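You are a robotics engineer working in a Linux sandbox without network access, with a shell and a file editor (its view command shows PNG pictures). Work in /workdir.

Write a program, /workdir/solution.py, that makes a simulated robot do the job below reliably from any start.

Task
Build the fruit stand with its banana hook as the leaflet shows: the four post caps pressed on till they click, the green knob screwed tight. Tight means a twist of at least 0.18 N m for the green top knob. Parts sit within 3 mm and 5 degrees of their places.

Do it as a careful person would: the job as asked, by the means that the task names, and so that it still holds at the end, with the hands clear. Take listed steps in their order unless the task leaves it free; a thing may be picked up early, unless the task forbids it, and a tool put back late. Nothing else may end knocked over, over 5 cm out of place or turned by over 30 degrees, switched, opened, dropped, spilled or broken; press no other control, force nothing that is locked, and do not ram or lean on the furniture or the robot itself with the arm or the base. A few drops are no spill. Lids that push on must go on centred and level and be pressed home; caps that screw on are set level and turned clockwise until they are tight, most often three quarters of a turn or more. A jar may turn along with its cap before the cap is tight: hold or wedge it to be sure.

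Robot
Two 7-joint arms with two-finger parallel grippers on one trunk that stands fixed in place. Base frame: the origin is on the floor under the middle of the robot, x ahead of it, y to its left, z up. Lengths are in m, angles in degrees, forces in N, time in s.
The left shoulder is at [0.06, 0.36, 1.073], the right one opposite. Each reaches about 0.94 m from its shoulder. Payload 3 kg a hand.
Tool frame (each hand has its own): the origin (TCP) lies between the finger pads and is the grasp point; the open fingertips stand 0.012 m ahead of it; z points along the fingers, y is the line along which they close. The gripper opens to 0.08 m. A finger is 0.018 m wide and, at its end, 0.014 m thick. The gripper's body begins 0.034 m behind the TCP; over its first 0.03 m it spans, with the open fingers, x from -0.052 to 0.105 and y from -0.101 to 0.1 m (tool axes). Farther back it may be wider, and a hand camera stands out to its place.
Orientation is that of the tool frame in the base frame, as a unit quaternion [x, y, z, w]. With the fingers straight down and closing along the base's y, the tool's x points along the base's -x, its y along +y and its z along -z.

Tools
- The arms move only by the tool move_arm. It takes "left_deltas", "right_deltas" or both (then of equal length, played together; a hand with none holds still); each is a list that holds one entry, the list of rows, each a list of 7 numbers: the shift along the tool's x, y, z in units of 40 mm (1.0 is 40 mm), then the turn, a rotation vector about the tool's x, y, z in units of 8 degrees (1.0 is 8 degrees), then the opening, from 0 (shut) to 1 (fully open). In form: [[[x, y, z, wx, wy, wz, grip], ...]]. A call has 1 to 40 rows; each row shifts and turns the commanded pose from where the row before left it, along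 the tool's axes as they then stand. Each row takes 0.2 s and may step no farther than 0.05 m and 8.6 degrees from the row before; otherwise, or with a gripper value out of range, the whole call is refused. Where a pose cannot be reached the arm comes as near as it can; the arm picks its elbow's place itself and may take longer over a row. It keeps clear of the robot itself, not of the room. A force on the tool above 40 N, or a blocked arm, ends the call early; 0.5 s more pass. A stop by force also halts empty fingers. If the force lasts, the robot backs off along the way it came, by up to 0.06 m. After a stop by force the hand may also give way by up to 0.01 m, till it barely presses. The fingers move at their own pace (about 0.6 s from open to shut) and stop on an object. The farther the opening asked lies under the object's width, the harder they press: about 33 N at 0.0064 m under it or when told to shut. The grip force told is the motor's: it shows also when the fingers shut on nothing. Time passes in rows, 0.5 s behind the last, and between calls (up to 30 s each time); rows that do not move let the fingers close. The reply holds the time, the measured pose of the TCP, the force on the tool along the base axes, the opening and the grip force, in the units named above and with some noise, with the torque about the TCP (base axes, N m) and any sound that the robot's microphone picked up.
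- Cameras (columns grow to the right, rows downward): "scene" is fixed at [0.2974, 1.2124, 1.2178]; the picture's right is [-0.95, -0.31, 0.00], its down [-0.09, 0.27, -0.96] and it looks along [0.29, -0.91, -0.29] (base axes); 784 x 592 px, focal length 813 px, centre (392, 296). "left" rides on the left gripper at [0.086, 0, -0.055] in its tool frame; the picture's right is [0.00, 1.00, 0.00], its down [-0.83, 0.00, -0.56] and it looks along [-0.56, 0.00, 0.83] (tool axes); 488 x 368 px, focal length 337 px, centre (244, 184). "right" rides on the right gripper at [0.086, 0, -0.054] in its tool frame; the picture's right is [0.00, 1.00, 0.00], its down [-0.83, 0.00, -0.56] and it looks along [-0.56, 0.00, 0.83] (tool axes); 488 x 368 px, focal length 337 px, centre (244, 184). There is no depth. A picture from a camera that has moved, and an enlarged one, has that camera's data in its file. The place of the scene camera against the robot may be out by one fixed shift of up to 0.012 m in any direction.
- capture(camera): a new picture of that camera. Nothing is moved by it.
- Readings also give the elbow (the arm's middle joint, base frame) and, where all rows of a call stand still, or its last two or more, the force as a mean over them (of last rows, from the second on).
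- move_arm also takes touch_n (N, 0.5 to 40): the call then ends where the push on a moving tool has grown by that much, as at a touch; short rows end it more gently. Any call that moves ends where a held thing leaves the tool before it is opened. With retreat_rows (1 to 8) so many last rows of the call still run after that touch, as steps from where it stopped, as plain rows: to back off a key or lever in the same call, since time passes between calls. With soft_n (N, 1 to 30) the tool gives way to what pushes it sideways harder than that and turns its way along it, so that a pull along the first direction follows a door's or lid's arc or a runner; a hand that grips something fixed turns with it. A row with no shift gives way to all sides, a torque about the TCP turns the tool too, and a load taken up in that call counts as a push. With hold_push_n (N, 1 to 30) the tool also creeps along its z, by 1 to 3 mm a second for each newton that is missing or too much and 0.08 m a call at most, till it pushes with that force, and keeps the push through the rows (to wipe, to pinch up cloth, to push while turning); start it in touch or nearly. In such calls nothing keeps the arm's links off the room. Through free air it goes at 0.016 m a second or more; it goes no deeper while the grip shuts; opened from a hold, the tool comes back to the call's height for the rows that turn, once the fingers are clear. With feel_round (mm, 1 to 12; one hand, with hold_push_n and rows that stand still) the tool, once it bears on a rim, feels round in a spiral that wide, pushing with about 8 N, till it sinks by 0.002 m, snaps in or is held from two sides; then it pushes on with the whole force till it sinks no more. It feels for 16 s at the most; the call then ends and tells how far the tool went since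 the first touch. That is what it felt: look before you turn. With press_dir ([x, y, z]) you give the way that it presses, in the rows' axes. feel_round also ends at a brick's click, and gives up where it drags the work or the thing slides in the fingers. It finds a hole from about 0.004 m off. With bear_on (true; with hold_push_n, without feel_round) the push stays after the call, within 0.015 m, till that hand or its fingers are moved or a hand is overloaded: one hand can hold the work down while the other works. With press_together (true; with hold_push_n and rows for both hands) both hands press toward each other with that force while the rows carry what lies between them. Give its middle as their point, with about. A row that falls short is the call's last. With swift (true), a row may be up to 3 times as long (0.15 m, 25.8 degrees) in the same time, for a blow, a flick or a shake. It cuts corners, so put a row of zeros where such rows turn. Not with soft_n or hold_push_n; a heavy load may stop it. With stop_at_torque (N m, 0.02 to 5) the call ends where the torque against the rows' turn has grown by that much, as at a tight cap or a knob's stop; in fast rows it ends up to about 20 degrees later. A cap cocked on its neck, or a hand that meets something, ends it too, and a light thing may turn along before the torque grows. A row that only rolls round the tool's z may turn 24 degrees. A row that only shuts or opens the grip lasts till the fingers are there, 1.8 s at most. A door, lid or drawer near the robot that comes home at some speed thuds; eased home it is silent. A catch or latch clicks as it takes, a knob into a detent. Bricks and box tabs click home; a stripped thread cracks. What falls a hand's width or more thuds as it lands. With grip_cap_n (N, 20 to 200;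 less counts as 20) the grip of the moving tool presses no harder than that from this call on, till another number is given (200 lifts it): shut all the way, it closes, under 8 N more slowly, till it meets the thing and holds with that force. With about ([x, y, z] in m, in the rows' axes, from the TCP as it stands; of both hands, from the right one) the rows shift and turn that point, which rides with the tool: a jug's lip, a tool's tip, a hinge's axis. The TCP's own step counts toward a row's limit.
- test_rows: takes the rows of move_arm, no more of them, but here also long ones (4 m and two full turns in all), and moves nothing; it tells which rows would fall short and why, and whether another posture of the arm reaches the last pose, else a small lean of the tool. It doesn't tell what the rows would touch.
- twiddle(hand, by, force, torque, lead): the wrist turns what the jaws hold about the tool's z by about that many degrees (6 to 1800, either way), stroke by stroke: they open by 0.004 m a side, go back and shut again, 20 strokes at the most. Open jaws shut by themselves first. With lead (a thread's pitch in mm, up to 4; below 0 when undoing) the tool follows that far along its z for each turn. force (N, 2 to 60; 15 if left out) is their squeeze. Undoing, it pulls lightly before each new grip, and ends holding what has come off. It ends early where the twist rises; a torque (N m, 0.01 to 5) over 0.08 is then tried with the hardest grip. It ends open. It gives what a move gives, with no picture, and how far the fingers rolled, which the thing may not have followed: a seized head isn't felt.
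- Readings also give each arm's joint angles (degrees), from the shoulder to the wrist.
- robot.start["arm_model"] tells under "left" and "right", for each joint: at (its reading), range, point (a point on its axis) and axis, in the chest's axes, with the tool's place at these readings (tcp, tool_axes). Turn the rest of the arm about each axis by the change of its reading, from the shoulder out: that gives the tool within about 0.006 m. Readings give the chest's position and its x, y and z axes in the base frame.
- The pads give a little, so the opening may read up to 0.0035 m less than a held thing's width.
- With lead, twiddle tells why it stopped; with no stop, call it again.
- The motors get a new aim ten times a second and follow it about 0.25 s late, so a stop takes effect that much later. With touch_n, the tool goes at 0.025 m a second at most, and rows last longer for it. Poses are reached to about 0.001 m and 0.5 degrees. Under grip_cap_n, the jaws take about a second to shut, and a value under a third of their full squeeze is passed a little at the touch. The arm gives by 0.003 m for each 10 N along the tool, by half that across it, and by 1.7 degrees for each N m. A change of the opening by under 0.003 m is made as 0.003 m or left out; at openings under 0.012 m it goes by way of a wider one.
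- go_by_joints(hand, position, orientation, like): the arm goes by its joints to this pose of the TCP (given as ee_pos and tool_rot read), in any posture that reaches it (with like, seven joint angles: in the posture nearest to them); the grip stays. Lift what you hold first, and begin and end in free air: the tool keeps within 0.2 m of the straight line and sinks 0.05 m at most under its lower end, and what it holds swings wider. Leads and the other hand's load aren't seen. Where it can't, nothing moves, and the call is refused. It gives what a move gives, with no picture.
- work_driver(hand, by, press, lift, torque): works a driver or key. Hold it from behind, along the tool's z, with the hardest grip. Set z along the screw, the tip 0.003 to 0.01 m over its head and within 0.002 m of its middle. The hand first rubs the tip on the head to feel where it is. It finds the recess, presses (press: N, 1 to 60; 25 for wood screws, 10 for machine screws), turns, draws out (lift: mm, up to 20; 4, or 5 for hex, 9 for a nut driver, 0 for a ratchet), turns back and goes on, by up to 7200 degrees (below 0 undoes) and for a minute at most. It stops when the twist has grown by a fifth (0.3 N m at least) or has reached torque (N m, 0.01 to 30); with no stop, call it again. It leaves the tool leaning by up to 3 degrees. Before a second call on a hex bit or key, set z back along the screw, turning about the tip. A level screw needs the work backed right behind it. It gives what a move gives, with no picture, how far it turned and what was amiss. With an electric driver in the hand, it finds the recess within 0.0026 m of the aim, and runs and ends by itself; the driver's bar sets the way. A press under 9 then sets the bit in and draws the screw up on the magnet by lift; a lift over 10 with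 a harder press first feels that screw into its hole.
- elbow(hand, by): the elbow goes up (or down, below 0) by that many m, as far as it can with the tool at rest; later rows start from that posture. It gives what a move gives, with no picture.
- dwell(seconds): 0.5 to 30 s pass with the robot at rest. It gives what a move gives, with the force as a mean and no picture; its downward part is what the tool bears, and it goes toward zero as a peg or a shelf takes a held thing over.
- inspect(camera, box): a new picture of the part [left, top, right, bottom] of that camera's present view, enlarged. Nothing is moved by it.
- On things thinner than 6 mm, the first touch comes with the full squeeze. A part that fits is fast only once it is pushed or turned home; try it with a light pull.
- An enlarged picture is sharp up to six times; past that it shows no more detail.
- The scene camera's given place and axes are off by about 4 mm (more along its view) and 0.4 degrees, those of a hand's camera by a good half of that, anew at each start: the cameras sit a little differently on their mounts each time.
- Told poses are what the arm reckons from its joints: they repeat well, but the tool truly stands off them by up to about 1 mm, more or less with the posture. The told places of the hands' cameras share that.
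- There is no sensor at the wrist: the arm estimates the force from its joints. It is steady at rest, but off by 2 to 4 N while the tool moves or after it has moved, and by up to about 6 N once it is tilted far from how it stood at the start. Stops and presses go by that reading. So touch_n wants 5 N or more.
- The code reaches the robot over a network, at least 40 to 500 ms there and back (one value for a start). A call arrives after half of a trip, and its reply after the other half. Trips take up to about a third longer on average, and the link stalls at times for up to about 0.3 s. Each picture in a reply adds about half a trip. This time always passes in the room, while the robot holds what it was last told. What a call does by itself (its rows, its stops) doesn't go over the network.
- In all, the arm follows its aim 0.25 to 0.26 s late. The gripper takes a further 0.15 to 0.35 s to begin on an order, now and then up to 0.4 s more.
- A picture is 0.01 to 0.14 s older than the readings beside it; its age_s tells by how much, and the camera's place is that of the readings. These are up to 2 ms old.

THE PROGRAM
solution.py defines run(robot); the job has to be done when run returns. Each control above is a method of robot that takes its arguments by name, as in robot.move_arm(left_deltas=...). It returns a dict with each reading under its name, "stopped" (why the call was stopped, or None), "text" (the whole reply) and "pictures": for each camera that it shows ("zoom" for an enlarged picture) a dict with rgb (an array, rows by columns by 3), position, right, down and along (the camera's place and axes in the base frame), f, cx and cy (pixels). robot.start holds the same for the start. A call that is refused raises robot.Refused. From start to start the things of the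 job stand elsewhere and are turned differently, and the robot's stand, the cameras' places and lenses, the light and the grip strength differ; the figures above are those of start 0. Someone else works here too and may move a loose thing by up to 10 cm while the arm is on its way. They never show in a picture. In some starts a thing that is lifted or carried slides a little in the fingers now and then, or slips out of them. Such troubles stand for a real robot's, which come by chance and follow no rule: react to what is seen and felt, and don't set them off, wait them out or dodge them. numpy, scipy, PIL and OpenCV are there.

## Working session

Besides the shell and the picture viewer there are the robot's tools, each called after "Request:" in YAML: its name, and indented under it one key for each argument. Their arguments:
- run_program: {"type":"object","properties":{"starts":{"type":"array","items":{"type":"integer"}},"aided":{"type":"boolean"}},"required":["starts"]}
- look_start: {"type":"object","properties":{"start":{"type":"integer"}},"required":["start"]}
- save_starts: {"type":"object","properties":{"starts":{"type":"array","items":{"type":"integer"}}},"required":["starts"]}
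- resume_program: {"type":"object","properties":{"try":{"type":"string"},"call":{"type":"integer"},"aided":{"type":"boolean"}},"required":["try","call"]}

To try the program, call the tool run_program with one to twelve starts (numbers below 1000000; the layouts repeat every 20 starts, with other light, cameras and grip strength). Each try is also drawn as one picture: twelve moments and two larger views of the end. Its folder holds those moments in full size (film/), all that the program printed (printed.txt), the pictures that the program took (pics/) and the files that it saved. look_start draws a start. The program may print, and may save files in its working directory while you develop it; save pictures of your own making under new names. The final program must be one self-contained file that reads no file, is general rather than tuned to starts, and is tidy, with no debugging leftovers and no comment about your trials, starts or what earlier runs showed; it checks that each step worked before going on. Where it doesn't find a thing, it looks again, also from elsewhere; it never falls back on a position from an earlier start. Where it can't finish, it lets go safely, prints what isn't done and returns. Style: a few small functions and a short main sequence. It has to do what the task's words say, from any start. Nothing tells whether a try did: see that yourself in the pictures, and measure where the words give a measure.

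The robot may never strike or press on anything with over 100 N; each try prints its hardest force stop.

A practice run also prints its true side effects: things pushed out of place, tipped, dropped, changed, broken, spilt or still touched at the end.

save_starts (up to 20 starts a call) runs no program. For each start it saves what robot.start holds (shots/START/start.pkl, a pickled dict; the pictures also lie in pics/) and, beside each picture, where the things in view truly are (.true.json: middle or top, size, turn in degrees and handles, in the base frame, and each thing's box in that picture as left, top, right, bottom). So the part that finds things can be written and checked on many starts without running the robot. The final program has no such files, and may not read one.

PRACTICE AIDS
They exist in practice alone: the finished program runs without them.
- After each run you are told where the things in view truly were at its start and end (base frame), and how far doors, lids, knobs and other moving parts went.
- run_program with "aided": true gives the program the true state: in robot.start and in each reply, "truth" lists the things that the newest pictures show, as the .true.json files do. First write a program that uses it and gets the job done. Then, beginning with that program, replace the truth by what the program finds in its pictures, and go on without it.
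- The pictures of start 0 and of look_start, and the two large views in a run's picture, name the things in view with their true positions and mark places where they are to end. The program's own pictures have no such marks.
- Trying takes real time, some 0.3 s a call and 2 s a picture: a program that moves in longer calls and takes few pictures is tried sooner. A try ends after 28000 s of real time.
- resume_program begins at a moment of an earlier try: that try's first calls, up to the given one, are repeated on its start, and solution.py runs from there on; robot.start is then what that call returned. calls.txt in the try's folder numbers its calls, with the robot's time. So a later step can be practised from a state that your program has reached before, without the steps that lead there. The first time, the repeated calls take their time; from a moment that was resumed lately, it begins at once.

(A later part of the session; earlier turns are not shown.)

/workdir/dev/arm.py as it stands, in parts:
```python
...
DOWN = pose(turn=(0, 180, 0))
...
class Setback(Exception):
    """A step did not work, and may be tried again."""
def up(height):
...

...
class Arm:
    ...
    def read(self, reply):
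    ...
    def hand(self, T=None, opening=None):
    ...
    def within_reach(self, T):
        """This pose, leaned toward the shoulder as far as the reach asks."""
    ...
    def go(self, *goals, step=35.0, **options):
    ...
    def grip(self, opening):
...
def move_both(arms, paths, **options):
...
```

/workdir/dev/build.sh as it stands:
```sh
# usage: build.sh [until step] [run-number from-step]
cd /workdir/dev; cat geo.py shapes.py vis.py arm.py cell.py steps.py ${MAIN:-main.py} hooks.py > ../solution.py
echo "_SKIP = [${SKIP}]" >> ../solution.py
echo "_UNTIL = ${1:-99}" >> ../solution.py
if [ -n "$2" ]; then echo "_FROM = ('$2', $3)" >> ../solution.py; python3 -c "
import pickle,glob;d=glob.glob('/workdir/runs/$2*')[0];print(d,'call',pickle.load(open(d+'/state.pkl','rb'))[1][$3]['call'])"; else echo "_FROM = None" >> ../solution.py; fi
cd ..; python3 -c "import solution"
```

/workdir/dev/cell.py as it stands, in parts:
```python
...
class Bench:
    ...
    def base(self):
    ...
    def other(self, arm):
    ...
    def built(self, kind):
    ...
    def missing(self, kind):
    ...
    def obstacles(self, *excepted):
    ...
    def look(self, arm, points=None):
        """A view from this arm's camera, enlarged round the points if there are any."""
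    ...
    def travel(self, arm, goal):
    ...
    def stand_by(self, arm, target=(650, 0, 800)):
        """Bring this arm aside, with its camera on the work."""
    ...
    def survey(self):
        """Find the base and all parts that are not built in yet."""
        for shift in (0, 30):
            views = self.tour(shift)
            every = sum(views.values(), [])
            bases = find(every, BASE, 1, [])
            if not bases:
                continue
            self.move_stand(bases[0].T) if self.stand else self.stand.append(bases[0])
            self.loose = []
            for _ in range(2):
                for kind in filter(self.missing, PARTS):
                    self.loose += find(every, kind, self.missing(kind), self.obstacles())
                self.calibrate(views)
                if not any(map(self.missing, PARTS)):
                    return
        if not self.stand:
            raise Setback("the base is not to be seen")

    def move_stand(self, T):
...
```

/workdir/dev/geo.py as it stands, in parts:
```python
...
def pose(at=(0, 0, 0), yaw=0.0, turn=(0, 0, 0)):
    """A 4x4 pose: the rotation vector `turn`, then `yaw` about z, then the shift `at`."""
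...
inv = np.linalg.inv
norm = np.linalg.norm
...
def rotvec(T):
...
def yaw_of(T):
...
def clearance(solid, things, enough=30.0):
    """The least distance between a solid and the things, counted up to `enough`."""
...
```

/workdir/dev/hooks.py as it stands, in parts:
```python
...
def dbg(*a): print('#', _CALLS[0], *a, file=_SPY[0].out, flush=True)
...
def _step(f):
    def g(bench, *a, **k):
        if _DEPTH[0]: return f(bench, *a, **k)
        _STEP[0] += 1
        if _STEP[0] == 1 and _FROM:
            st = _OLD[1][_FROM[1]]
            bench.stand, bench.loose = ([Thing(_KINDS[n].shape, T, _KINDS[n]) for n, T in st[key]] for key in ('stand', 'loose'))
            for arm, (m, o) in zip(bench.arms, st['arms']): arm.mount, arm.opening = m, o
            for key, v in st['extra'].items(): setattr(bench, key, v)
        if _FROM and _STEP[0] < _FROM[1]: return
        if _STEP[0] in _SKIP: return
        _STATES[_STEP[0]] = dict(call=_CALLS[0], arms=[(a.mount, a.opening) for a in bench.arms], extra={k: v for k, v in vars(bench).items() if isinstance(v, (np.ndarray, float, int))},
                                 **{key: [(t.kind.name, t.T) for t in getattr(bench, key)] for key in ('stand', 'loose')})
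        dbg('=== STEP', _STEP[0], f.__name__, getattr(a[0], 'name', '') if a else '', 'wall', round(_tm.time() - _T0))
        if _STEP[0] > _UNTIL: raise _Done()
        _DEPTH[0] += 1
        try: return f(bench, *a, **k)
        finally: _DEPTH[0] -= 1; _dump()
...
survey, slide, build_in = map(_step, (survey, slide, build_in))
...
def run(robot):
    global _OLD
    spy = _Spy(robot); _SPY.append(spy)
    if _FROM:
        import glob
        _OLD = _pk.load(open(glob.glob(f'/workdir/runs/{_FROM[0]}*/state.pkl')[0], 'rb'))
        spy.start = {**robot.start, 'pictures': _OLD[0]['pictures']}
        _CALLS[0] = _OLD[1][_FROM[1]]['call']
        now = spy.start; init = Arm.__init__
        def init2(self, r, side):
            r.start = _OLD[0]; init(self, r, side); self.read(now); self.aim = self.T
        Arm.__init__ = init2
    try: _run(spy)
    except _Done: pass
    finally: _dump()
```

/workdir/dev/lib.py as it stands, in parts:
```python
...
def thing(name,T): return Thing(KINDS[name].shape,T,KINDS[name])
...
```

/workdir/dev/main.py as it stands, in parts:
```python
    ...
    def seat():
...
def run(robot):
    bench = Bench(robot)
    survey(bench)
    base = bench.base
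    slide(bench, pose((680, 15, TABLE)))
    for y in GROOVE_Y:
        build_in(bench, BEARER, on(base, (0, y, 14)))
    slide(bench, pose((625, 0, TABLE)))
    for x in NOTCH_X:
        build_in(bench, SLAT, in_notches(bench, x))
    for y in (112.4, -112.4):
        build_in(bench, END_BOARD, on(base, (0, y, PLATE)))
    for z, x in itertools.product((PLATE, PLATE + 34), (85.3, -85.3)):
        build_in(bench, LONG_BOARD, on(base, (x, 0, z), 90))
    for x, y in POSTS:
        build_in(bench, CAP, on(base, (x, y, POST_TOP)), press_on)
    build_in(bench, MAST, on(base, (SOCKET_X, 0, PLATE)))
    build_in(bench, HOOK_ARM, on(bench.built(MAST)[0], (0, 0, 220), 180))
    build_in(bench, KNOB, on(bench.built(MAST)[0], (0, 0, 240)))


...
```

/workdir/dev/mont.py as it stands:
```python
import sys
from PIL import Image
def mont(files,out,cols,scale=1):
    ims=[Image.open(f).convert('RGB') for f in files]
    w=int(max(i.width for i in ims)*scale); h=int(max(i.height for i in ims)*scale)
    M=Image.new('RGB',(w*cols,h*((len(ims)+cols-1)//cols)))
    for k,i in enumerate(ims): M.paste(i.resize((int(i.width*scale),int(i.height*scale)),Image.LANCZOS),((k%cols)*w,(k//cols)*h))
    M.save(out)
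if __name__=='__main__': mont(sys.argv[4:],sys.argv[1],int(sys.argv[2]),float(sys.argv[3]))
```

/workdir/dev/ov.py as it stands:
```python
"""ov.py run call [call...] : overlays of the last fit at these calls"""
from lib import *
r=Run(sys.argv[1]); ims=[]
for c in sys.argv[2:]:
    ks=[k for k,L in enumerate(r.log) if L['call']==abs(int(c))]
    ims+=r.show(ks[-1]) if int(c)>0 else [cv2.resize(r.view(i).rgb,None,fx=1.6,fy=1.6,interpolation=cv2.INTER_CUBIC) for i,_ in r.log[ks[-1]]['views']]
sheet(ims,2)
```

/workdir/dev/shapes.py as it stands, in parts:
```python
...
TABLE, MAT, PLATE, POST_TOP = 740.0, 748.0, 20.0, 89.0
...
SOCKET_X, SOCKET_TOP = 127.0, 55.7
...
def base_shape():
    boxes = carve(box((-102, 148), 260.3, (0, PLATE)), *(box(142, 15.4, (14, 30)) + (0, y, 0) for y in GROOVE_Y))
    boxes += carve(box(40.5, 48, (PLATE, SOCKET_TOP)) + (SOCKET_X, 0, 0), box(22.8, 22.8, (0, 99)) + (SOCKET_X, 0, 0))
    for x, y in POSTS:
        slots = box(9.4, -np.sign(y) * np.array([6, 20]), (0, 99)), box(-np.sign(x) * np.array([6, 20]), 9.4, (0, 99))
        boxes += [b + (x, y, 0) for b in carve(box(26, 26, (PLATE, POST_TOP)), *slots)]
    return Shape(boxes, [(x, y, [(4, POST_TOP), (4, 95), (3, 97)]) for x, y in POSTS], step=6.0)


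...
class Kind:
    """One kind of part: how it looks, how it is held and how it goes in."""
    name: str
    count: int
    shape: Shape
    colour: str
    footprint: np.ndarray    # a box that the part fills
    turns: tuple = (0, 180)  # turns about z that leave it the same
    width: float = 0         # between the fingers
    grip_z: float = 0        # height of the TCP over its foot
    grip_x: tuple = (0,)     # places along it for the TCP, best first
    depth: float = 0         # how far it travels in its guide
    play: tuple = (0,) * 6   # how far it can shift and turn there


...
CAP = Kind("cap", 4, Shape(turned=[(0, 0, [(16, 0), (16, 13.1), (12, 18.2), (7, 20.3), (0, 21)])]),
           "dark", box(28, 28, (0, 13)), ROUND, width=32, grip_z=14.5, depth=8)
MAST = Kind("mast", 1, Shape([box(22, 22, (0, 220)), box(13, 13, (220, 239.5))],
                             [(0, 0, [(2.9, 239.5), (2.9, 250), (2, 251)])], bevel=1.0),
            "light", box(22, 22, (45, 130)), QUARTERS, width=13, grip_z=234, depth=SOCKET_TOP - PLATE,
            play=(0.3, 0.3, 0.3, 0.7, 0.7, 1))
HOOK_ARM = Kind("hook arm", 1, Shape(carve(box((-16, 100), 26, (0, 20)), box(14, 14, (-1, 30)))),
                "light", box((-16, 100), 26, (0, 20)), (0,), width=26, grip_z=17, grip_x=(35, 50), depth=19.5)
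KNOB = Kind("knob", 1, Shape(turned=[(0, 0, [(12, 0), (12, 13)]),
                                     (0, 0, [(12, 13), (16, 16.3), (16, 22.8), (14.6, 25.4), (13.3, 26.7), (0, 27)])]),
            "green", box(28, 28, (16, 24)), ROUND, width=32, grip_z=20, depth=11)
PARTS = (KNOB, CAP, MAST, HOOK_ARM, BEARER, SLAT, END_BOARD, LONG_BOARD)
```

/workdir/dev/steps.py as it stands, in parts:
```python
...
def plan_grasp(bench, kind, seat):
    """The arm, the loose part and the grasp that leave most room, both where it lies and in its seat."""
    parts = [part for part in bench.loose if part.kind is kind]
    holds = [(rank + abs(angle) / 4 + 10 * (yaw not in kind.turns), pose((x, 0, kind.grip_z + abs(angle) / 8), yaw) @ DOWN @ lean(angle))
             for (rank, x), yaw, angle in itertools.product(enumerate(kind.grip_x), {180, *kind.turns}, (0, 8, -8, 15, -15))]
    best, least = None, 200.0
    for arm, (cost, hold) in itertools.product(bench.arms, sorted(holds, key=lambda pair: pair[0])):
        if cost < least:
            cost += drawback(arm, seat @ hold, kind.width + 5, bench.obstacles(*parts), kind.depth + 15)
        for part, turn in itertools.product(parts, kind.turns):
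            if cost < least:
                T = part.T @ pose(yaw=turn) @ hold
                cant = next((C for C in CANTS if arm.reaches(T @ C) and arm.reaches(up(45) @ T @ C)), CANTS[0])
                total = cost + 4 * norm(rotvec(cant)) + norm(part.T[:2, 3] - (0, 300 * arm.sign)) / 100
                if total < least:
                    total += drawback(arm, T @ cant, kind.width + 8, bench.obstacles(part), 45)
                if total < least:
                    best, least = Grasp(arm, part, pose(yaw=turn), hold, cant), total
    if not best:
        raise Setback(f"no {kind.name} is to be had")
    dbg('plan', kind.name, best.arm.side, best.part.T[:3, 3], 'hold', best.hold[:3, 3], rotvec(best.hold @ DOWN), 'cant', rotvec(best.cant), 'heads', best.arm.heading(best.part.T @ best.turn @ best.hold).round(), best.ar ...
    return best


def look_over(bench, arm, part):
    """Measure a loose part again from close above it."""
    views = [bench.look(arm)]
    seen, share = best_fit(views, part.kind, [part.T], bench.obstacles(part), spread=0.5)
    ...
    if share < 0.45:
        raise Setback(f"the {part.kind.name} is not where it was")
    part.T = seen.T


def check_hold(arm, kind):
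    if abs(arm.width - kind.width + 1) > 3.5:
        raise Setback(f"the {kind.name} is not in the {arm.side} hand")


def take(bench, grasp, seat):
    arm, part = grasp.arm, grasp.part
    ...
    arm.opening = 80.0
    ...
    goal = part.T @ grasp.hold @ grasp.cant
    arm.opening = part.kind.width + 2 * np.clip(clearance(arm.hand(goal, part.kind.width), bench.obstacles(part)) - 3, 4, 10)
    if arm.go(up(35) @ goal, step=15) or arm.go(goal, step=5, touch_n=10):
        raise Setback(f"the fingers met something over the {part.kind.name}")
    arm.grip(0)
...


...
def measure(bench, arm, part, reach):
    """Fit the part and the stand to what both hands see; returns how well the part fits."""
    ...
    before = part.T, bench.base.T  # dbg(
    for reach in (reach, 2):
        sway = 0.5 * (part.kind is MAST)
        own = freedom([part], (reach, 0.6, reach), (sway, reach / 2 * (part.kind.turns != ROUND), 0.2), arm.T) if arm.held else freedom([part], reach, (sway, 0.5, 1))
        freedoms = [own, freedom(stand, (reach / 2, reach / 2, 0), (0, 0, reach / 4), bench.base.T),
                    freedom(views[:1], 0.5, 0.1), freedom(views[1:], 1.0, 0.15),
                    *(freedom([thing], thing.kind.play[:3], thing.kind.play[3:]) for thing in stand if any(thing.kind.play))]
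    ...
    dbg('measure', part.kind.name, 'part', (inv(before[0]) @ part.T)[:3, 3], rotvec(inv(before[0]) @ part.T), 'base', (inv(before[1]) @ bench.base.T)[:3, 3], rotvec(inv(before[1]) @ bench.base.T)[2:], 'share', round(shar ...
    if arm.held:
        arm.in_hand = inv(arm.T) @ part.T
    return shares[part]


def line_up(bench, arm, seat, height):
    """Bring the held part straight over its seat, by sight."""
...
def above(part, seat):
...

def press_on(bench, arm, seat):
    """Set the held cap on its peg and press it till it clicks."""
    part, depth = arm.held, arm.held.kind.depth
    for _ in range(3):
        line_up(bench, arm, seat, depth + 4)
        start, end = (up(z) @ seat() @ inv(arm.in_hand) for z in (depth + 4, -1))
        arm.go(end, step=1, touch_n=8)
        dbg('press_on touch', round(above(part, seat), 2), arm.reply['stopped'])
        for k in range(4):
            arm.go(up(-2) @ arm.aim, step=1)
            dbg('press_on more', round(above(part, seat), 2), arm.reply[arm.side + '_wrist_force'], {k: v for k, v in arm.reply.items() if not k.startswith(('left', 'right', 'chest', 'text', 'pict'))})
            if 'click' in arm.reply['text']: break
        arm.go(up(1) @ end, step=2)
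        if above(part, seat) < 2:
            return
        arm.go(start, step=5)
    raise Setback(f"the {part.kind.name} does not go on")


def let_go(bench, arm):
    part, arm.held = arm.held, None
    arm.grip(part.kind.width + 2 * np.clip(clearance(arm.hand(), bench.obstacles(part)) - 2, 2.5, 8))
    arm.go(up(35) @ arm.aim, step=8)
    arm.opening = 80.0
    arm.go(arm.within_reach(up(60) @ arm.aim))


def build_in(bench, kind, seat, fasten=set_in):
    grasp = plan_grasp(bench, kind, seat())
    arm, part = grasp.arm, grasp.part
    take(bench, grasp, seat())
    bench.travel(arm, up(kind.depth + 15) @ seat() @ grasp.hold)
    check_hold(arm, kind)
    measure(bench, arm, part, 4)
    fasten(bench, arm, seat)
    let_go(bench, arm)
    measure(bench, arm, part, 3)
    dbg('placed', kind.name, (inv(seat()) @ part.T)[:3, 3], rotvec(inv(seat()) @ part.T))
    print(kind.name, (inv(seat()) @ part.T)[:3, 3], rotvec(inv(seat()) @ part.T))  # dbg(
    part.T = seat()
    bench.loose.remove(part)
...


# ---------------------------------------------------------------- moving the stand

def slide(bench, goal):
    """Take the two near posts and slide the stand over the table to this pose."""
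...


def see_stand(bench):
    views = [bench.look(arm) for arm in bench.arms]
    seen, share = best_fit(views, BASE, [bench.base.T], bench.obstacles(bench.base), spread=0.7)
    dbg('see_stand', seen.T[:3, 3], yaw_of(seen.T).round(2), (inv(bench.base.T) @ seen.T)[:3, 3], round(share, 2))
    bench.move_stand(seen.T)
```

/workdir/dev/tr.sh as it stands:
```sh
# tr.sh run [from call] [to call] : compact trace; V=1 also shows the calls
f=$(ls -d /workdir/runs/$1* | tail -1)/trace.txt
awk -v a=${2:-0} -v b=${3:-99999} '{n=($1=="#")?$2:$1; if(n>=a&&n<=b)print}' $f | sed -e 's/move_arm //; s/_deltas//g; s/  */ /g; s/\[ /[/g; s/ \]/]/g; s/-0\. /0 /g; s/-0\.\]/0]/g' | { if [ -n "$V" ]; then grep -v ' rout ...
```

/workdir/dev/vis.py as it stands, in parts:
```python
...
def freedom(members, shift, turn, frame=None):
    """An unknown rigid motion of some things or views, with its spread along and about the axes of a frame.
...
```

View /workdir/runs/011_start0/film.png

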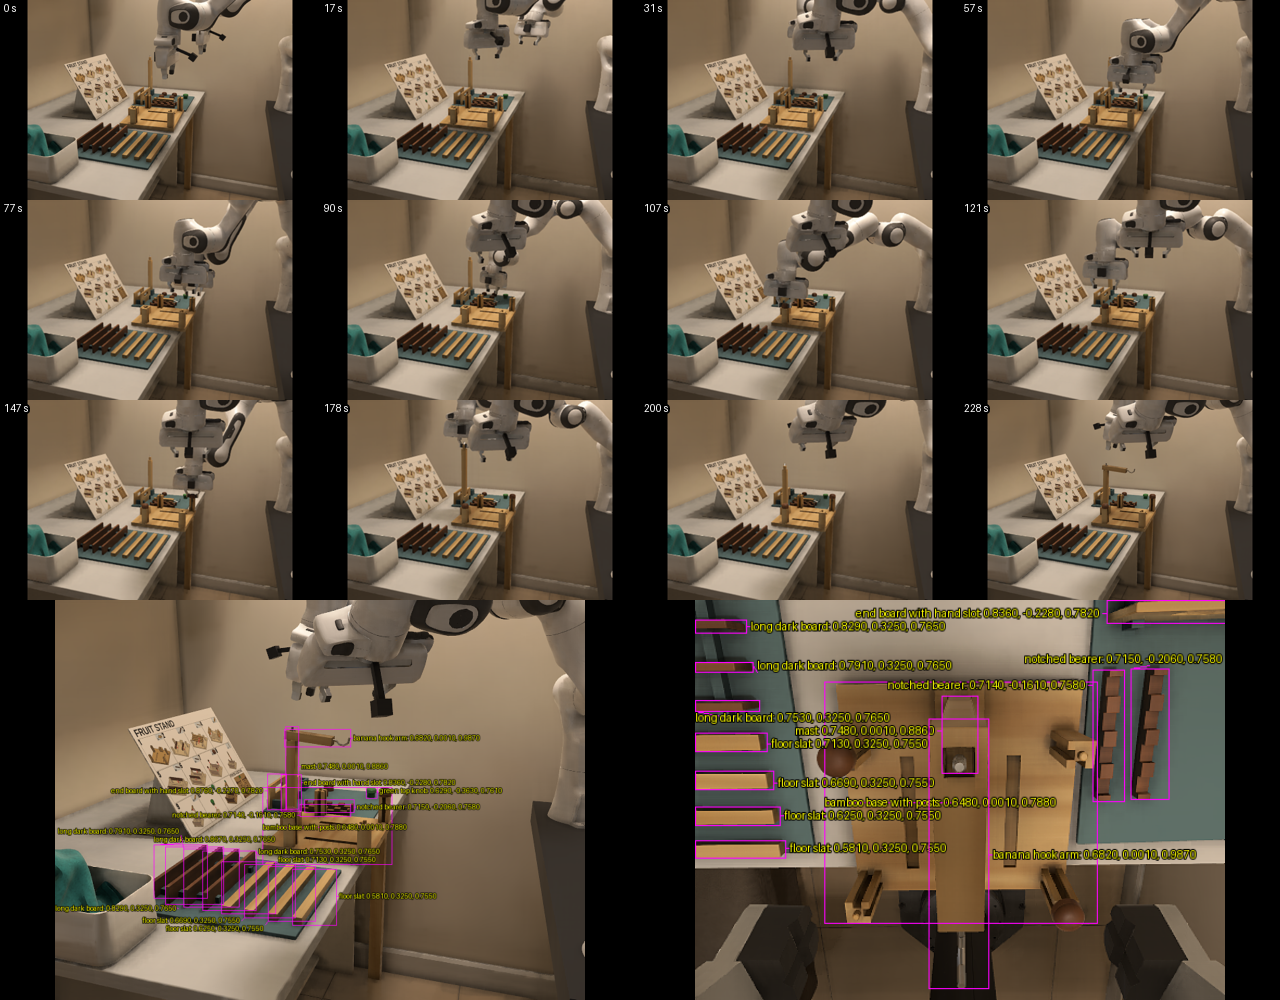

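```bash
cd /workdir/dev; python3 - <<'EOF'
s=open('shapes.py').read()
s=s.replace("depth=SOCKET_TOP - PLATE,\n            play=(0.3, 0.3, 0.3, 0.7, 0.7, 1))","depth=SOCKET_TOP - PLATE)")
s=s.replace("grip_x=(35, 50), depth=19.5)","grip_x=(35, 50), depth=19.5,\n                play=(0.3, 0.3, 0.3, 0.5, 1.5, 1.5))")
s=s.replace("grip_z=20, depth=11)","grip_z=20, depth=11, leans=(0,))")
s=s.replace("    play: tuple = (0,) * 6 ","    leans: tuple = (0, 8, -8, 15, -15)\n    play: tuple = (0,) * 6 ")
s=s.replace("22.8, 22.8","23, 23")
open('shapes.py','w').write(s)
s=open('steps.py').read()
s=s.replace("{180, *kind.turns}, (0, 8, -8, 15, -15))]","{180, *kind.turns}, kind.leans)]")
s=s.replace("bench.obstacles(*parts), kind.depth + 15)","bench.obstacles(*parts), kind.depth + 4)")
s=s.replace("bench.travel(arm, up(kind.depth + 15) @ seat() @ grasp.hold)","bench.travel(arm, arm.within_reach(up(kind.depth + 20) @ seat() @ grasp.hold))")
s=s.replace("    for reach in (reach, 2):\n        sway","    upper = [thing for thing in {*stand, part} if thing.kind in (MAST, HOOK_ARM, KNOB) and thing is not arm.held]\n    socket = bench.base.T @ pose((SOCKET_X, 0, (PLATE + SOCKET_TOP) / 2))\n    for reach in (10,) * bool(upper) + (reach, 2):\n        sway")
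s=s.replace("freedom(views[:1], 0.5, 0.1), freedom(views[1:], 1.0, 0.15),","freedom(views[:1], 0.5, 0.1), freedom(views[1:], 1.0, 0.15), freedom(upper, 0.3, 1.5, socket),")
s=s.replace("freedom([part], reach, (sway, 0.5, 1))","freedom([part], min(reach, 3), (0, 1, 1))")
s=s.replace("    if arm.held:\n        arm.in_hand = inv(arm.T) @ part.T","    for m in bench.built(MAST): dbg('   mast', (inv(bench.base.T) @ m.T)[:3, 3], rotvec(inv(bench.base.T) @ m.T), round(shares[m], 2))\n    if arm.held:\n        arm.in_hand = inv(arm.T) @ part.T")
a=s.index("def press_on"); b=s.index("def let_go")
s=s[:a]+'''def press_on(bench, arm, seat):
    """Set the held cap on its peg and press it till it clicks."""
    part, depth = arm.held, arm.held.kind.depth
    for _ in range(3):
        line_up(bench, arm, seat, depth + 4)
        start, end = (up(z) @ seat() @ inv(arm.in_hand) for z in (depth + 4, -1))
        arm.go(end, step=1, touch_n=14)
        heard = arm.reply.get("heard", "")
        dbg('press_on touch', round(above(part, seat), 2), arm.reply['stopped'])
        for _ in range(5):
            if "snap" in heard or above(part, seat) > 3:
                break
            arm.go(up(-2) @ arm.aim, step=1)
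            heard = arm.reply.get("heard", "")
            dbg('press_on more', round(above(part, seat), 2), arm.reply[arm.side + '_wrist_force'], heard)
        if "snap" in heard:
            arm.go(end, step=2)
            return
        arm.go(start, step=5)
    raise Setback(f"the {part.kind.name} does not click on")


def screw_on(bench, arm, seat):
    """Set the held knob on the stud and turn it tight, while the other hand holds the stand."""
    part, depth = arm.held, arm.held.kind.depth
    line_up(bench, arm, seat, depth + 4)
    arm.go(seat() @ inv(arm.in_hand), step=1, touch_n=6)
    dbg('screw_on touch', round(above(part, seat), 2), arm.reply['stopped'])
    take_posts(bench, [bench.other(arm)])
    for _ in range(3):
        reply = bench.robot.twiddle(hand=arm.side, by=1080, force=20, torque=0.25, lead=1.0)
        arm.read(reply)
        arm.aim = arm.T
        dbg('twiddle', round(above(part, seat), 2), {k: v for k, v in reply.items() if not k.startswith(('left', 'chest', 'pict'))})
        if reply['stopped']: break
    leave_posts(bench, [bench.other(arm)])
    bench.stand_by(bench.other(arm), seat()[:3, 3])


'''+s[b:]
a=s.index("def slide"); b=s.index("def see_stand")
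s=s[:a]+'''def take_posts(bench, arms):
    """Grip the near posts, or the caps on them."""
    height, width = (POST_TOP + CAP.grip_z, CAP.width) if bench.built(CAP) else (POST_TOP - 14, 26)
    holds = [pose((-85.3, 112.4 * arm.sign, height), -90 * arm.sign) @ DOWN for arm in arms]
    for arm, hold in zip(arms, holds):
        arm.opening = 80.0
        bench.travel(arm, up(110) @ bench.base.T @ hold)
    see_stand(bench, arms)
    for arm, hold in zip(arms, holds):
        arm.opening = width + 24
        if arm.go(up(45) @ bench.base.T @ hold, step=15) or arm.go(bench.base.T @ hold, step=5, touch_n=10):
            raise Setback("the fingers met something over a post")
    for arm in arms:
        arm.opening = 0.0
    move_both(arms, [[arm.aim] for arm in arms])


def leave_posts(bench, arms):
    for arm in arms:
        arm.opening = arm.width + 24
    move_both(arms, [[arm.aim] for arm in arms])
    for arm in arms:
        arm.go(up(40) @ arm.aim, step=10)
        arm.opening = 80.0
        arm.go(up(70) @ arm.aim)
    see_stand(bench, arms)


def slide(bench, goal):
    """Slide the stand over the table to this pose, with both hands."""
    take_posts(bench, bench.arms)
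    start, motion = bench.base.T, inv(bench.base.T) @ goal
    shares = np.linspace(0, 1, int(norm(motion[:3, 3]) / 6 + abs(yaw_of(motion))) + 2)[1:]
    way = [start @ pose(k * motion[:3, 3], k * yaw_of(motion)) @ inv(start) for k in shares]
    move_both(bench.arms, [[step @ arm.aim for step in way] for arm in bench.arms])
    bench.move_stand(goal)
    leave_posts(bench, bench.arms)


'''+s[b:]
s=s.replace("def see_stand(bench):\n    views = [bench.look(arm) for arm in bench.arms]","def see_stand(bench, arms):\n    views = [bench.look(arm) for arm in arms]")
open('steps.py','w').write(s)
s=open('main.py').read()
s=s.replace("(0, 0, 240)))\n","(0, 0, 240)), screw_on)\n    slide(bench, home)\n").replace("    base = bench.base\n","    base, home = bench.base, bench.base.T\n")
open('main.py','w').write(s)
EOF
SKIP="2,3,4,*range(6,18)" sh build.sh
```

```text
(no output)
```

Request:
run_program:
  starts: [0]

```text
start 0: the program crashed; ended at 202 s after 123 calls; force stops 0; side effects: none; picture: runs/012_start0/film.png
truly, at the start (base frame, m): bamboo base with posts middle [0.701, 0.02, 0.788], turned -87.0 degrees; long dark board middle [0.867, 0.325, 0.765], turned -90.0 degrees; floor slat middle [0.713, 0.325, 0.755], turned -90.0 degrees; long dark board middle [0.829, 0.325, 0.765], turned -90.0 degrees; floor slat middle [0.669, 0.325, 0.755], turned -90.0 degrees; long dark board middle [0.791, 0.325, 0.765], turned -90.0 degrees; floor slat middle [0.625, 0.325, 0.755], turned -90.0 degrees; long dark board middle [0.753, 0.325, 0.765], turned -90.0 degrees; floor slat middle [0.581, 0.325, 0.755], turned -90.0 degrees; end board with hand slot middle [0.876, -0.227, 0.782], turned -89.0 degrees; notched bearer middle [0.714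, -0.161, 0.758], turned -89.0 degrees; end board with hand slot middle [0.836, -0.228, 0.782], turned -89.0 degrees; notched bearer middle [0.715, -0.206, 0.758], turned -89.0 degrees; mast middle [0.86, -0.377, 0.873], turned -89.0 degrees; banana hook arm middle [0.714, -0.261, 0.76], turned -89.0 degrees; green top knob middle [0.629, -0.363, 0.761], turned -89.0 degrees
truly, at the end (base frame, m): bamboo base with posts middle [0.647, 0.001, 0.788], turned -90.0 degrees; long dark board middle [0.867, 0.325, 0.765], turned -90.0 degrees; floor slat middle [0.713, 0.325, 0.755], turned -90.0 degrees; long dark board middle [0.829, 0.325, 0.765], turned -90.0 degrees; floor slat middle [0.669, 0.325, 0.755], turned -90.0 degrees; long dark board middle [0.791, 0.325, 0.765], turned -90.0 degrees; floor slat middle [0.625, 0.325, 0.755], turned -90.0 degrees; long dark board middle [0.753, 0.325, 0.765], turned -90.0 degrees; floor slat middle [0.581, 0.325, 0.755], turned -90.0 degrees; end board with hand slot middle [0.876, -0.227, 0.782], turned -89.0 degrees; notched bearer middle [0.714, -0.161, 0.758], turned -89.0 degrees; end board with hand slot middle [0.836, -0.228, 0.782], turned -89.0 degrees; notched bearer middle [0.715, -0.206, 0.758], turned -89.0 degrees; mast middle [0.751, 0.001, 0.885], turned 0.0 degrees; banana hook arm middle [0.653, -0.244, 0.76], turned -90.0 degrees; green top knob middle [0.629, -0.363, 0.761], turned -89.0 degrees
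cap [ 0.07 -0.03  0.28] [-0.    0.03  0.18]
cap [ 0.13 -0.14  0.02] [-0.    0.02 -0.03]
mast [-0.42  0.08  1.07] [ 0.23  0.08 -0.26]
Traceback (most recent call last):
  File "solution.py", line 1054, in run
    try: _run(spy)
         ~~~~^^^^^
  File "solution.py", line 962, in run
    build_in(bench, HOOK_ARM, on(bench.built(MAST)[0], (0, 0, 220), 180))
    ~~~~~~~~^^^^^^^^^^^^^^^^^^^^^^^^^^^^^^^^^^^^^^^^^^^^^^^^^^^^^^^^^^^^^
  File "solution.py", line 1033, in g
    try: return f(bench, *a, **k)
                ~^^^^^^^^^^^^^^^^
  File "solution.py", line 870, in build_in
    take(bench, grasp, seat())
    ~~~~^^^^^^^^^^^^^^^^^^^^^^
  File "solution.py", line 754, in take
    check_hold(arm, part.kind)
    ~~~~~~~~~~^^^^^^^^^^^^^^^^
  File "solution.py", line 739, in check_hold
    raise Setback(f"the {kind.name} is not in the {arm.side} hand")
<run_path>.Setback: the hook arm is not in the right hand
```

```bash
cd /workdir; V=1 W=170 sh dev/tr.sh 012 113; python3 dev/mont.py pics/m.png 2 1.3 $(ls runs/012*/pics/*.png | tail -1) $(ls runs/012*/film/* | tail -1)
```

```text
113 right {'right': 3} [0.7508, 0.0016, 1.0873] F [-1.2, 1.8, -0.7] w 0.08 
# 115 measure mast part [-0.21 0.3 0.24] [0.44 -0.05 -0.43] base [0.31 0.15 0] [-0.21] share 0.79 0.92
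# 115 placed mast [-0.42 0.08 1.07] [0.23 0.08 -0.26]
# 115 === STEP 21 build_in hook arm wall 130
# 115 plan hook arm right [777.09 -260.4 747.96] hold [35. 0. 18.88] [0. 15. 0.] cant [0. 0. 0.] heads 181.0 180.0 cost 15.4
116 left {'left': 6} [0.5191, 0.3187, 1.125] F [1.0, 0.8, 0.4] w 0.08 
117 left {'left': 2} [0.5191, 0.3187, 1.1251] F [0.7, 0.8, 0.6] w 0.08 
118 right {'right': 30} [0.7424, -0.261, 1.0874] F [0.5, 2.6, 0.1] w 0.08 
119 right {'right': 8} [0.7422, -0.2614, 0.8669] F [-1.8, 2.3, -1.0] w 0.08 
# 120 look_over hook arm [0.45 -0.98 0.] [0. 0 -0.03] 0.81
121 right {'right': 6} [0.7408, -0.2604, 0.8017] F [-2.2, 1.4, 2.0] w 0.046 
122 right {'right': 8, 'touch_n': 10} [0.7413, -0.2602, 0.7667] F [-1.7, 0.8, 2.4] w 0.046 
123 right {'right': 1} [0.7413, -0.2601, 0.7667] F [-1.8, 0.9, 2.4] w 0.0 
```

View /workdir/pics/m.png

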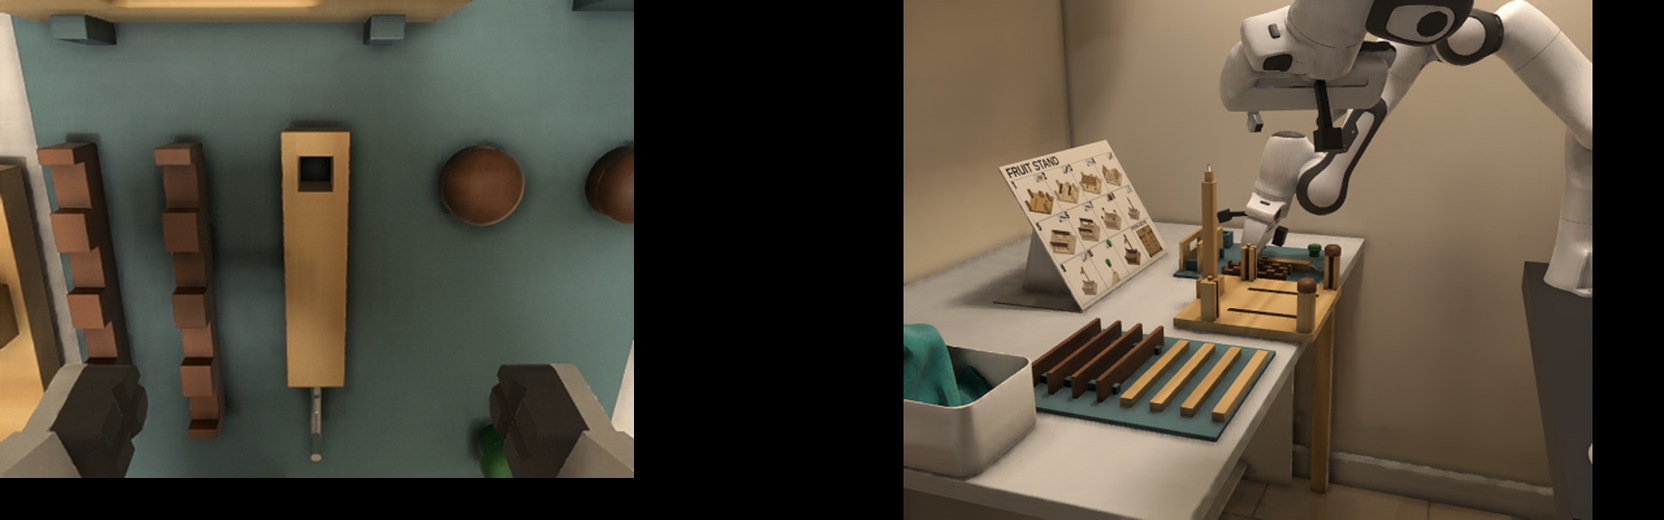

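```bash
cd /workdir/dev; python3 - <<'EOF'
s=open('steps.py').read()
s=s.replace('''    arm.opening = part.kind.width + 2 * np.clip(clearance(arm.hand(goal, part.kind.width), bench.obstacles(part)) - 3, 4, 10)
    if arm.go(up(35) @ goal, step=15) or arm.go(goal, step=5, touch_n=10):
''','''    arm.go(up(40) @ goal, step=15, touch_n=10)
    look_over(bench, arm, part)
    arm.grip(part.kind.width + 2 * np.clip(clearance(arm.hand(goal, part.kind.width), bench.obstacles(part)) - 3, 4, 10))
    if arm.go(goal, step=5, touch_n=10):
''').replace('''    look_over(bench, arm, part)
    goal = part.T''','''    part.T = look_over(bench, arm, part)
    goal = part.T''').replace("    part.T = seen.T\n","    return seen.T\n")
s=s.replace('''def check_hold(arm, kind):
    if abs(arm.width - kind.width + 1) > 3.5:
''','''def check_hold(arm, kind):
    if abs(arm.width - kind.width + 1) > 3.5:
        arm.held = None
''')
s=s.replace('''    if arm.held:
        arm.in_hand = inv(arm.T) @ part.T
    return shares[part]
''','''    if shares[bench.base] < 0.4:
        raise Setback("the stand is not where it was")
    if arm.held:
        arm.in_hand = inv(arm.T) @ part.T
    return shares[part]
''')
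a=s.index("def build_in"); b=s.index("# ---------------------------------------------------------------- moving the stand")
s=s[:a]+'''def recover(bench):
    """Bring empty hands clear and look at everything anew."""
    for arm in bench.arms:
        if not arm.held and arm.opening < 80:
            arm.grip(max(arm.width + 6, arm.opening))
            arm.go(arm.within_reach(up(50) @ arm.aim), step=10)
            arm.opening = 80.0
    if not any(arm.held for arm in bench.arms):
        bench.survey()


def insist(step):
    """Make a step try again after a setback."""
    def tries(bench, *args):
        for left in reversed(range(4)):
            try:
                return step(bench, *args)
            except Setback as setback:
                dbg('SETBACK', setback)
                if not left:
                    raise
                print(f"{setback}: trying again")
                recover(bench)
    return tries


@insist
def build_in(bench, kind, seat, fasten=set_in):
    if not any(arm.held for arm in bench.arms):
        take(bench, plan_grasp(bench, kind, seat()), seat())
    arm = next(arm for arm in bench.arms if arm.held)
    part = arm.held
    bench.travel(arm, arm.within_reach(up(kind.depth + 20) @ seat() @ inv(arm.in_hand)))
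    check_hold(arm, kind)
    measure(bench, arm, part, 4)
    fasten(bench, arm, seat)
    let_go(bench, arm)
    measure(bench, arm, part, 3)
    dbg('placed', kind.name, (inv(seat()) @ part.T)[:3, 3], rotvec(inv(seat()) @ part.T))
    part.T = seat()
    bench.loose.remove(part)
    bench.stand.append(part)


'''+s[b:]
s=s.replace("def slide(","@insist\ndef slide(")
s=s.replace("    bench.move_stand(seen.T)\n",'''    if share < 0.4:
        raise Setback("the stand is not where it was")
    bench.move_stand(seen.T)
''')
open('steps.py','w').write(s)
s=open('hooks.py').read()
s=s.replace("f.__name__, getattr","getattr").replace("    except _Done: pass\n","    except _Done: pass\n    except Setback as e: print('FAILED', e); dbg('FAILED', e)\n")
open('hooks.py','w').write(s)
s=open('cell.py').read()
s=s.replace("                if not any(map(self.missing, PARTS)):","                dbg('survey', self.base.T[:3, 3], 'missing', [k.name for k in PARTS if self.missing(k)])\n                if not any(map(self.missing, PARTS)):")
open('cell.py','w').write(s)
EOF
SKIP="2,3,4,*range(6,18)" sh build.sh
```

```text
(no output)
```

Request:
run_program:
  starts: [0]

```text
start 0: the program crashed; ended at 278 s after 174 calls; force stops 0; side effects: fc knob is still touched; picture: runs/013_start0/film.png
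truly, at the start (base frame, m): bamboo base with posts middle [0.701, 0.02, 0.788], turned -87.0 degrees; long dark board middle [0.867, 0.325, 0.765], turned -90.0 degrees; floor slat middle [0.713, 0.325, 0.755], turned -90.0 degrees; long dark board middle [0.829, 0.325, 0.765], turned -90.0 degrees; floor slat middle [0.669, 0.325, 0.755], turned -90.0 degrees; long dark board middle [0.791, 0.325, 0.765], turned -90.0 degrees; floor slat middle [0.625, 0.325, 0.755], turned -90.0 degrees; long dark board middle [0.753, 0.325, 0.765], turned -90.0 degrees; floor slat middle [0.581, 0.325, 0.755], turned -90.0 degrees; end board with hand slot middle [0.876, -0.227, 0.782], turned -89.0 degrees; notched bearer middle [0.714, -0.161, 0.758], turned -89.0 degrees; end board with hand slot middle [0.836, -0.228, 0.782], turned -89.0 degrees; notched bearer middle [0.715, -0.206, 0.758], turned -89.0 degrees; mast middle [0.86, -0.377, 0.873], turned -89.0 degrees; banana hook arm middle [0.714, -0.261, 0.76], turned -89.0 degrees; green top knob middle [0.629, -0.363, 0.761], turned -89.0 degrees
truly, at the end (base frame, m): bamboo base with posts middle [0.648, 0.001, 0.788], turned -90.0 degrees; long dark board middle [0.867, 0.325, 0.765], turned -90.0 degrees; floor slat middle [0.713, 0.325, 0.755], turned -90.0 degrees; long dark board middle [0.829, 0.325, 0.765], turned -90.0 degrees; floor slat middle [0.669, 0.325, 0.755], turned -90.0 degrees; long dark board middle [0.791, 0.325, 0.765], turned -90.0 degrees; floor slat middle [0.625, 0.325, 0.755], turned -90.0 degrees; long dark board middle [0.753, 0.325, 0.765], turned -90.0 degrees; floor slat middle [0.581, 0.325, 0.755], turned -90.0 degrees; end board with hand slot middle [0.876, -0.227,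 0.782], turned -89.0 degrees; notched bearer middle [0.714, -0.161, 0.758], turned -89.0 degrees; end board with hand slot middle [0.836, -0.228, 0.782], turned -89.0 degrees; notched bearer middle [0.715, -0.206, 0.758], turned -89.0 degrees; mast middle [0.748, 0.0, 0.886], turned 0.0 degrees; banana hook arm middle [0.683, 0.001, 0.987], turned -90.0 degrees; green top knob middle [0.745, 0.0, 1.02], turned -149.0 degrees
Traceback (most recent call last):
  File "solution.py", line 1090, in run
    try: _run(spy)
         ~~~~^^^^^
  File "solution.py", line 999, in run
    build_in(bench, KNOB, on(bench.built(MAST)[0], (0, 0, 240)), screw_on)
    ~~~~~~~~^^^^^^^^^^^^^^^^^^^^^^^^^^^^^^^^^^^^^^^^^^^^^^^^^^^^^^^^^^^^^^
  File "solution.py", line 1069, in g
    try: return f(bench, *a, **k)
                ~^^^^^^^^^^^^^^^^
  File "solution.py", line 889, in tries
    return step(bench, *args)
  File "solution.py", line 908, in build_in
    fasten(bench, arm, seat)
    ~~~~~~^^^^^^^^^^^^^^^^^^
  File "solution.py", line 854, in screw_on
    take_posts(bench, [bench.other(arm)])
    ~~~~~~~~~~^^^^^^^^^^^^^^^^^^^^^^^^^^^
  File "solution.py", line 929, in take_posts
    if arm.go(up(45) @ bench.base.T @ hold, step=15) or arm.go(bench.base.T @ hold, step=5, touch_n=10):
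                                                        ~~~~~~^^^^^^^^^^^^^^^^^^^^^^^^^^^^^^^^^^^^^^^^^
  File "solution.py", line 538, in go
    return self.follow(self.path(self.aim, *goals, step=step) + [goals[-1]], **options)
           ~~~~~~~~~~~^^^^^^^^^^^^^^^^^^^^^^^^^^^^^^^^^^^^^^^^^^^^^^^^^^^^^^^^^^^^^^^^^
  File "solution.py", line 533, in follow
    if self.arrive(self.robot.move_arm(**{self.side + "_deltas": [self.rows(some)]}, **options), some[-1]):
                   ~~~~~~~~~~~~~~~~~~~^^^^^^^^^^^^^^^^^^^^^^^^^^^^^^^^^^^^^^^^^^^^^^^^^^^^^^^^^
  File "solution.py", line 1040, in call
    r = getattr(s.r, name)(**k)
Refused: row 1 steps farther than a row can; nothing moved
```

```bash
cd /workdir; sh dev/tr.sh 013 108 166 | grep -v look_over; V=1 W=330 sh dev/tr.sh 013 167; cd dev; python3 ov.py 013 $(grep "placed hook" ../runs/013*/trace.txt | cut -d' ' -f2) $(grep "lined" ../runs/013*/trace.txt | tail -1| cut -d' ' -f2)
```

```text
# 112 measure mast part [-0.53 0.65 0.37] [0.38 0.23 0.11] base [-0.69 -0.35 0] [-0.11] share 0.87 0.93
# 115 measure mast part [0.06 0.04 -0.48] [-0.05 0. 0.1] base [0.01 -0.06 0] [0.08] share 0.92 0.92
# 115 lined [0.61 -0.04 39.49] [-0.05 -0.07 -0.12] 0.63 aim 0.18
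# 116 set_in mast above 0.39 None
# 121 measure mast part [-0.04 -0.42 0.4] [0.02 -0.03 -0.31] base [0.43 0.01 0] [-0.09] share 0.82 0.9
# 121 placed mast [-0.15 -0.05 0.79] [0.06 -0.04 -0.18]
# 121 === STEP 21 hook arm wall 129
# 121 plan hook arm right [777.66 -260.37 747.73] hold [35. 0. 18.88] [0. 15. 0.] cant [0. 0. 0.] heads 181.0 180.0 cost 15.4
# 136 measure hook arm part [0.19 -0.29 0.71] [0.01 -0.02 0.04] base [-1.17 -0.06 0] [0.08] share 0.91 0.92
# 136 mast [127.06 0.11 19.77] [0.02 0.1 -1.63] 0.82
# 139 measure hook arm part [0 -0.05 -0.05] [-0.02 0.02 -0.07] base [0.19 0.24 0] [-0.05] share 0.83 0.9
# 139 mast [127.08 0.11 19.67] [0.03 0.09 1.25] 0.84
# 139 lined [0.45 0.29 24.02] [0.06 0.27 -2.8] 4.72 aim 5.0
# 142 measure hook arm part [-0.04 0 -0.4] [0. 0.03 0.01] base [-0.02 0.1 0.] [0.03] share 0.95 0.91
# 142 mast [127.12 0.12 19.67] [0.02 0.04 -0.72] 0.79
# 142 lined [0.21 1.18 23.82] [0.03 0.24 1.7] 4.19 aim 3.77
# 145 measure hook arm part [0.02 -0.04 0.26] [0.01 -0.03 0.03] base [0.06 -0.16 0] [0.02] share 0.87 0.89
# 145 mast [127.2 0.14 19.64] [0.03 0.06 -0.39] 0.68
# 145 lined [0.95 0.03 23.61] [0.08 0.23 -0.12] 1.06 aim 0.77
# 146 set_in hook arm above 0.95 None
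# 151 measure hook arm part [5.94 0.26 -0.15] [0.07 5.06 0.4] base [0.48 -0.16 0] [-0.09] share 0.94 0.88
# 151 mast [127.83 0.07 19.81] [-0.05 -1.96 -0.2] 0.78
# 151 placed hook arm [-0.19 -0.19 0.75] [-0.25 3.15 0.2]
# 151 === STEP 22 knob wall 157
# 151 plan knob right [629.87 -364.42 748.16] hold [0. 0. 20.] [0. 0 0.] cant [0. 0. 0.] heads 60.0 -0.0 cost 7.8
# 164 measure knob part [0.4 -0.4 -0.29] [0 0 0] base [-0.67 -0.12 0] [0.07] share 0.91 0.86
# 164 mast [127.79 0.19 19.94] [0.13 -1.67 -0.22] 0.88
# 167 measure knob part [-0.28 -0.25 -0.66] [0 0 0.] base [-0.36 -0.08 0] [0.03] share 0.91 0.86
# 167 mast [127.8 0.22 19.9] [0.17 -1.68 -1.11] 0.68
# 167 lined [0.06 0.32 14.37] [-0.05 0.31 1.05] 0.87 aim 0.43
168 right {'right': 16, 'touch_n': 6} [0.7447, -0.0002, 1.0267] F [-1.3, 1.2, 1.9] w 0.0308 stopped in row 14 (right hand): the force on the tool changed by as much as was asked; the commanded pose now lies on the row's line, as far along as the tool got stopped in row 14 (right hand): the force on the tool changed by as much as
# 168 lag [-0.22 -0.09 -5.97] [0.06 0.19 -0.13]
# 168 screw_on touch 5.97 stopped in row 14 (right hand): the force on the tool changed by as much as was asked; the commanded pose now lies on the row's line, as far along as the tool got
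169 left {'left': 15} [0.5388, 0.1167, 1.1254] F [0.2, 0.2, 0.1] w 0.08 left hand out of reach, approached as far as the arm can: row 15 (row 15: the arm would meet the other arm; short by 0.005 m and 1.0 degrees)
# 169 lag [4.77 -0.4 -0.7] [-0.4 -1.05 -0.91]
170 left {'left': 6} [0.5384, 0.1166, 1.1048] F [1.6, -0.4, 0.6] w 0.08 left hand out of reach, approached as far as the arm can: row 1 (row 1: the arm would meet the other arm; short by 0.014 m and 0.0 degrees)
# 170 lag [4.67 -0.8 -151.3] [-0.4 -1.22 -0.91]
# 171 see_stand [625.18 0.08 740.] -0.05 [0.56 0.46 0] 0.83
172 left {'left': 16} [0.5385, 0.1167, 1.105] F [2.0, -0.5, 0.3] w 0.0559 left hand out of reach, approached as far as the arm can: row 1 (row 1: the arm would meet the other arm; short by 0.014 m and 0.0 degrees)
# 172 lag [4.14 -1.48 -216.5] [-0.41 -1.22 -1.18]
173 left {'left': 40, 'touch_n': 10} [0.5385, 0.1167, 1.105] F [1.8, -0.3, 0.5] w 0.0559 left hand out of reach, approached as far as the arm can: row 1 (row 1: the arm would meet the other arm; short by 0.005 m and 0.0 degrees)
# 173 lag [2.1 -0.77 -197.37] [-0.31 -0.92 -0.89]
```

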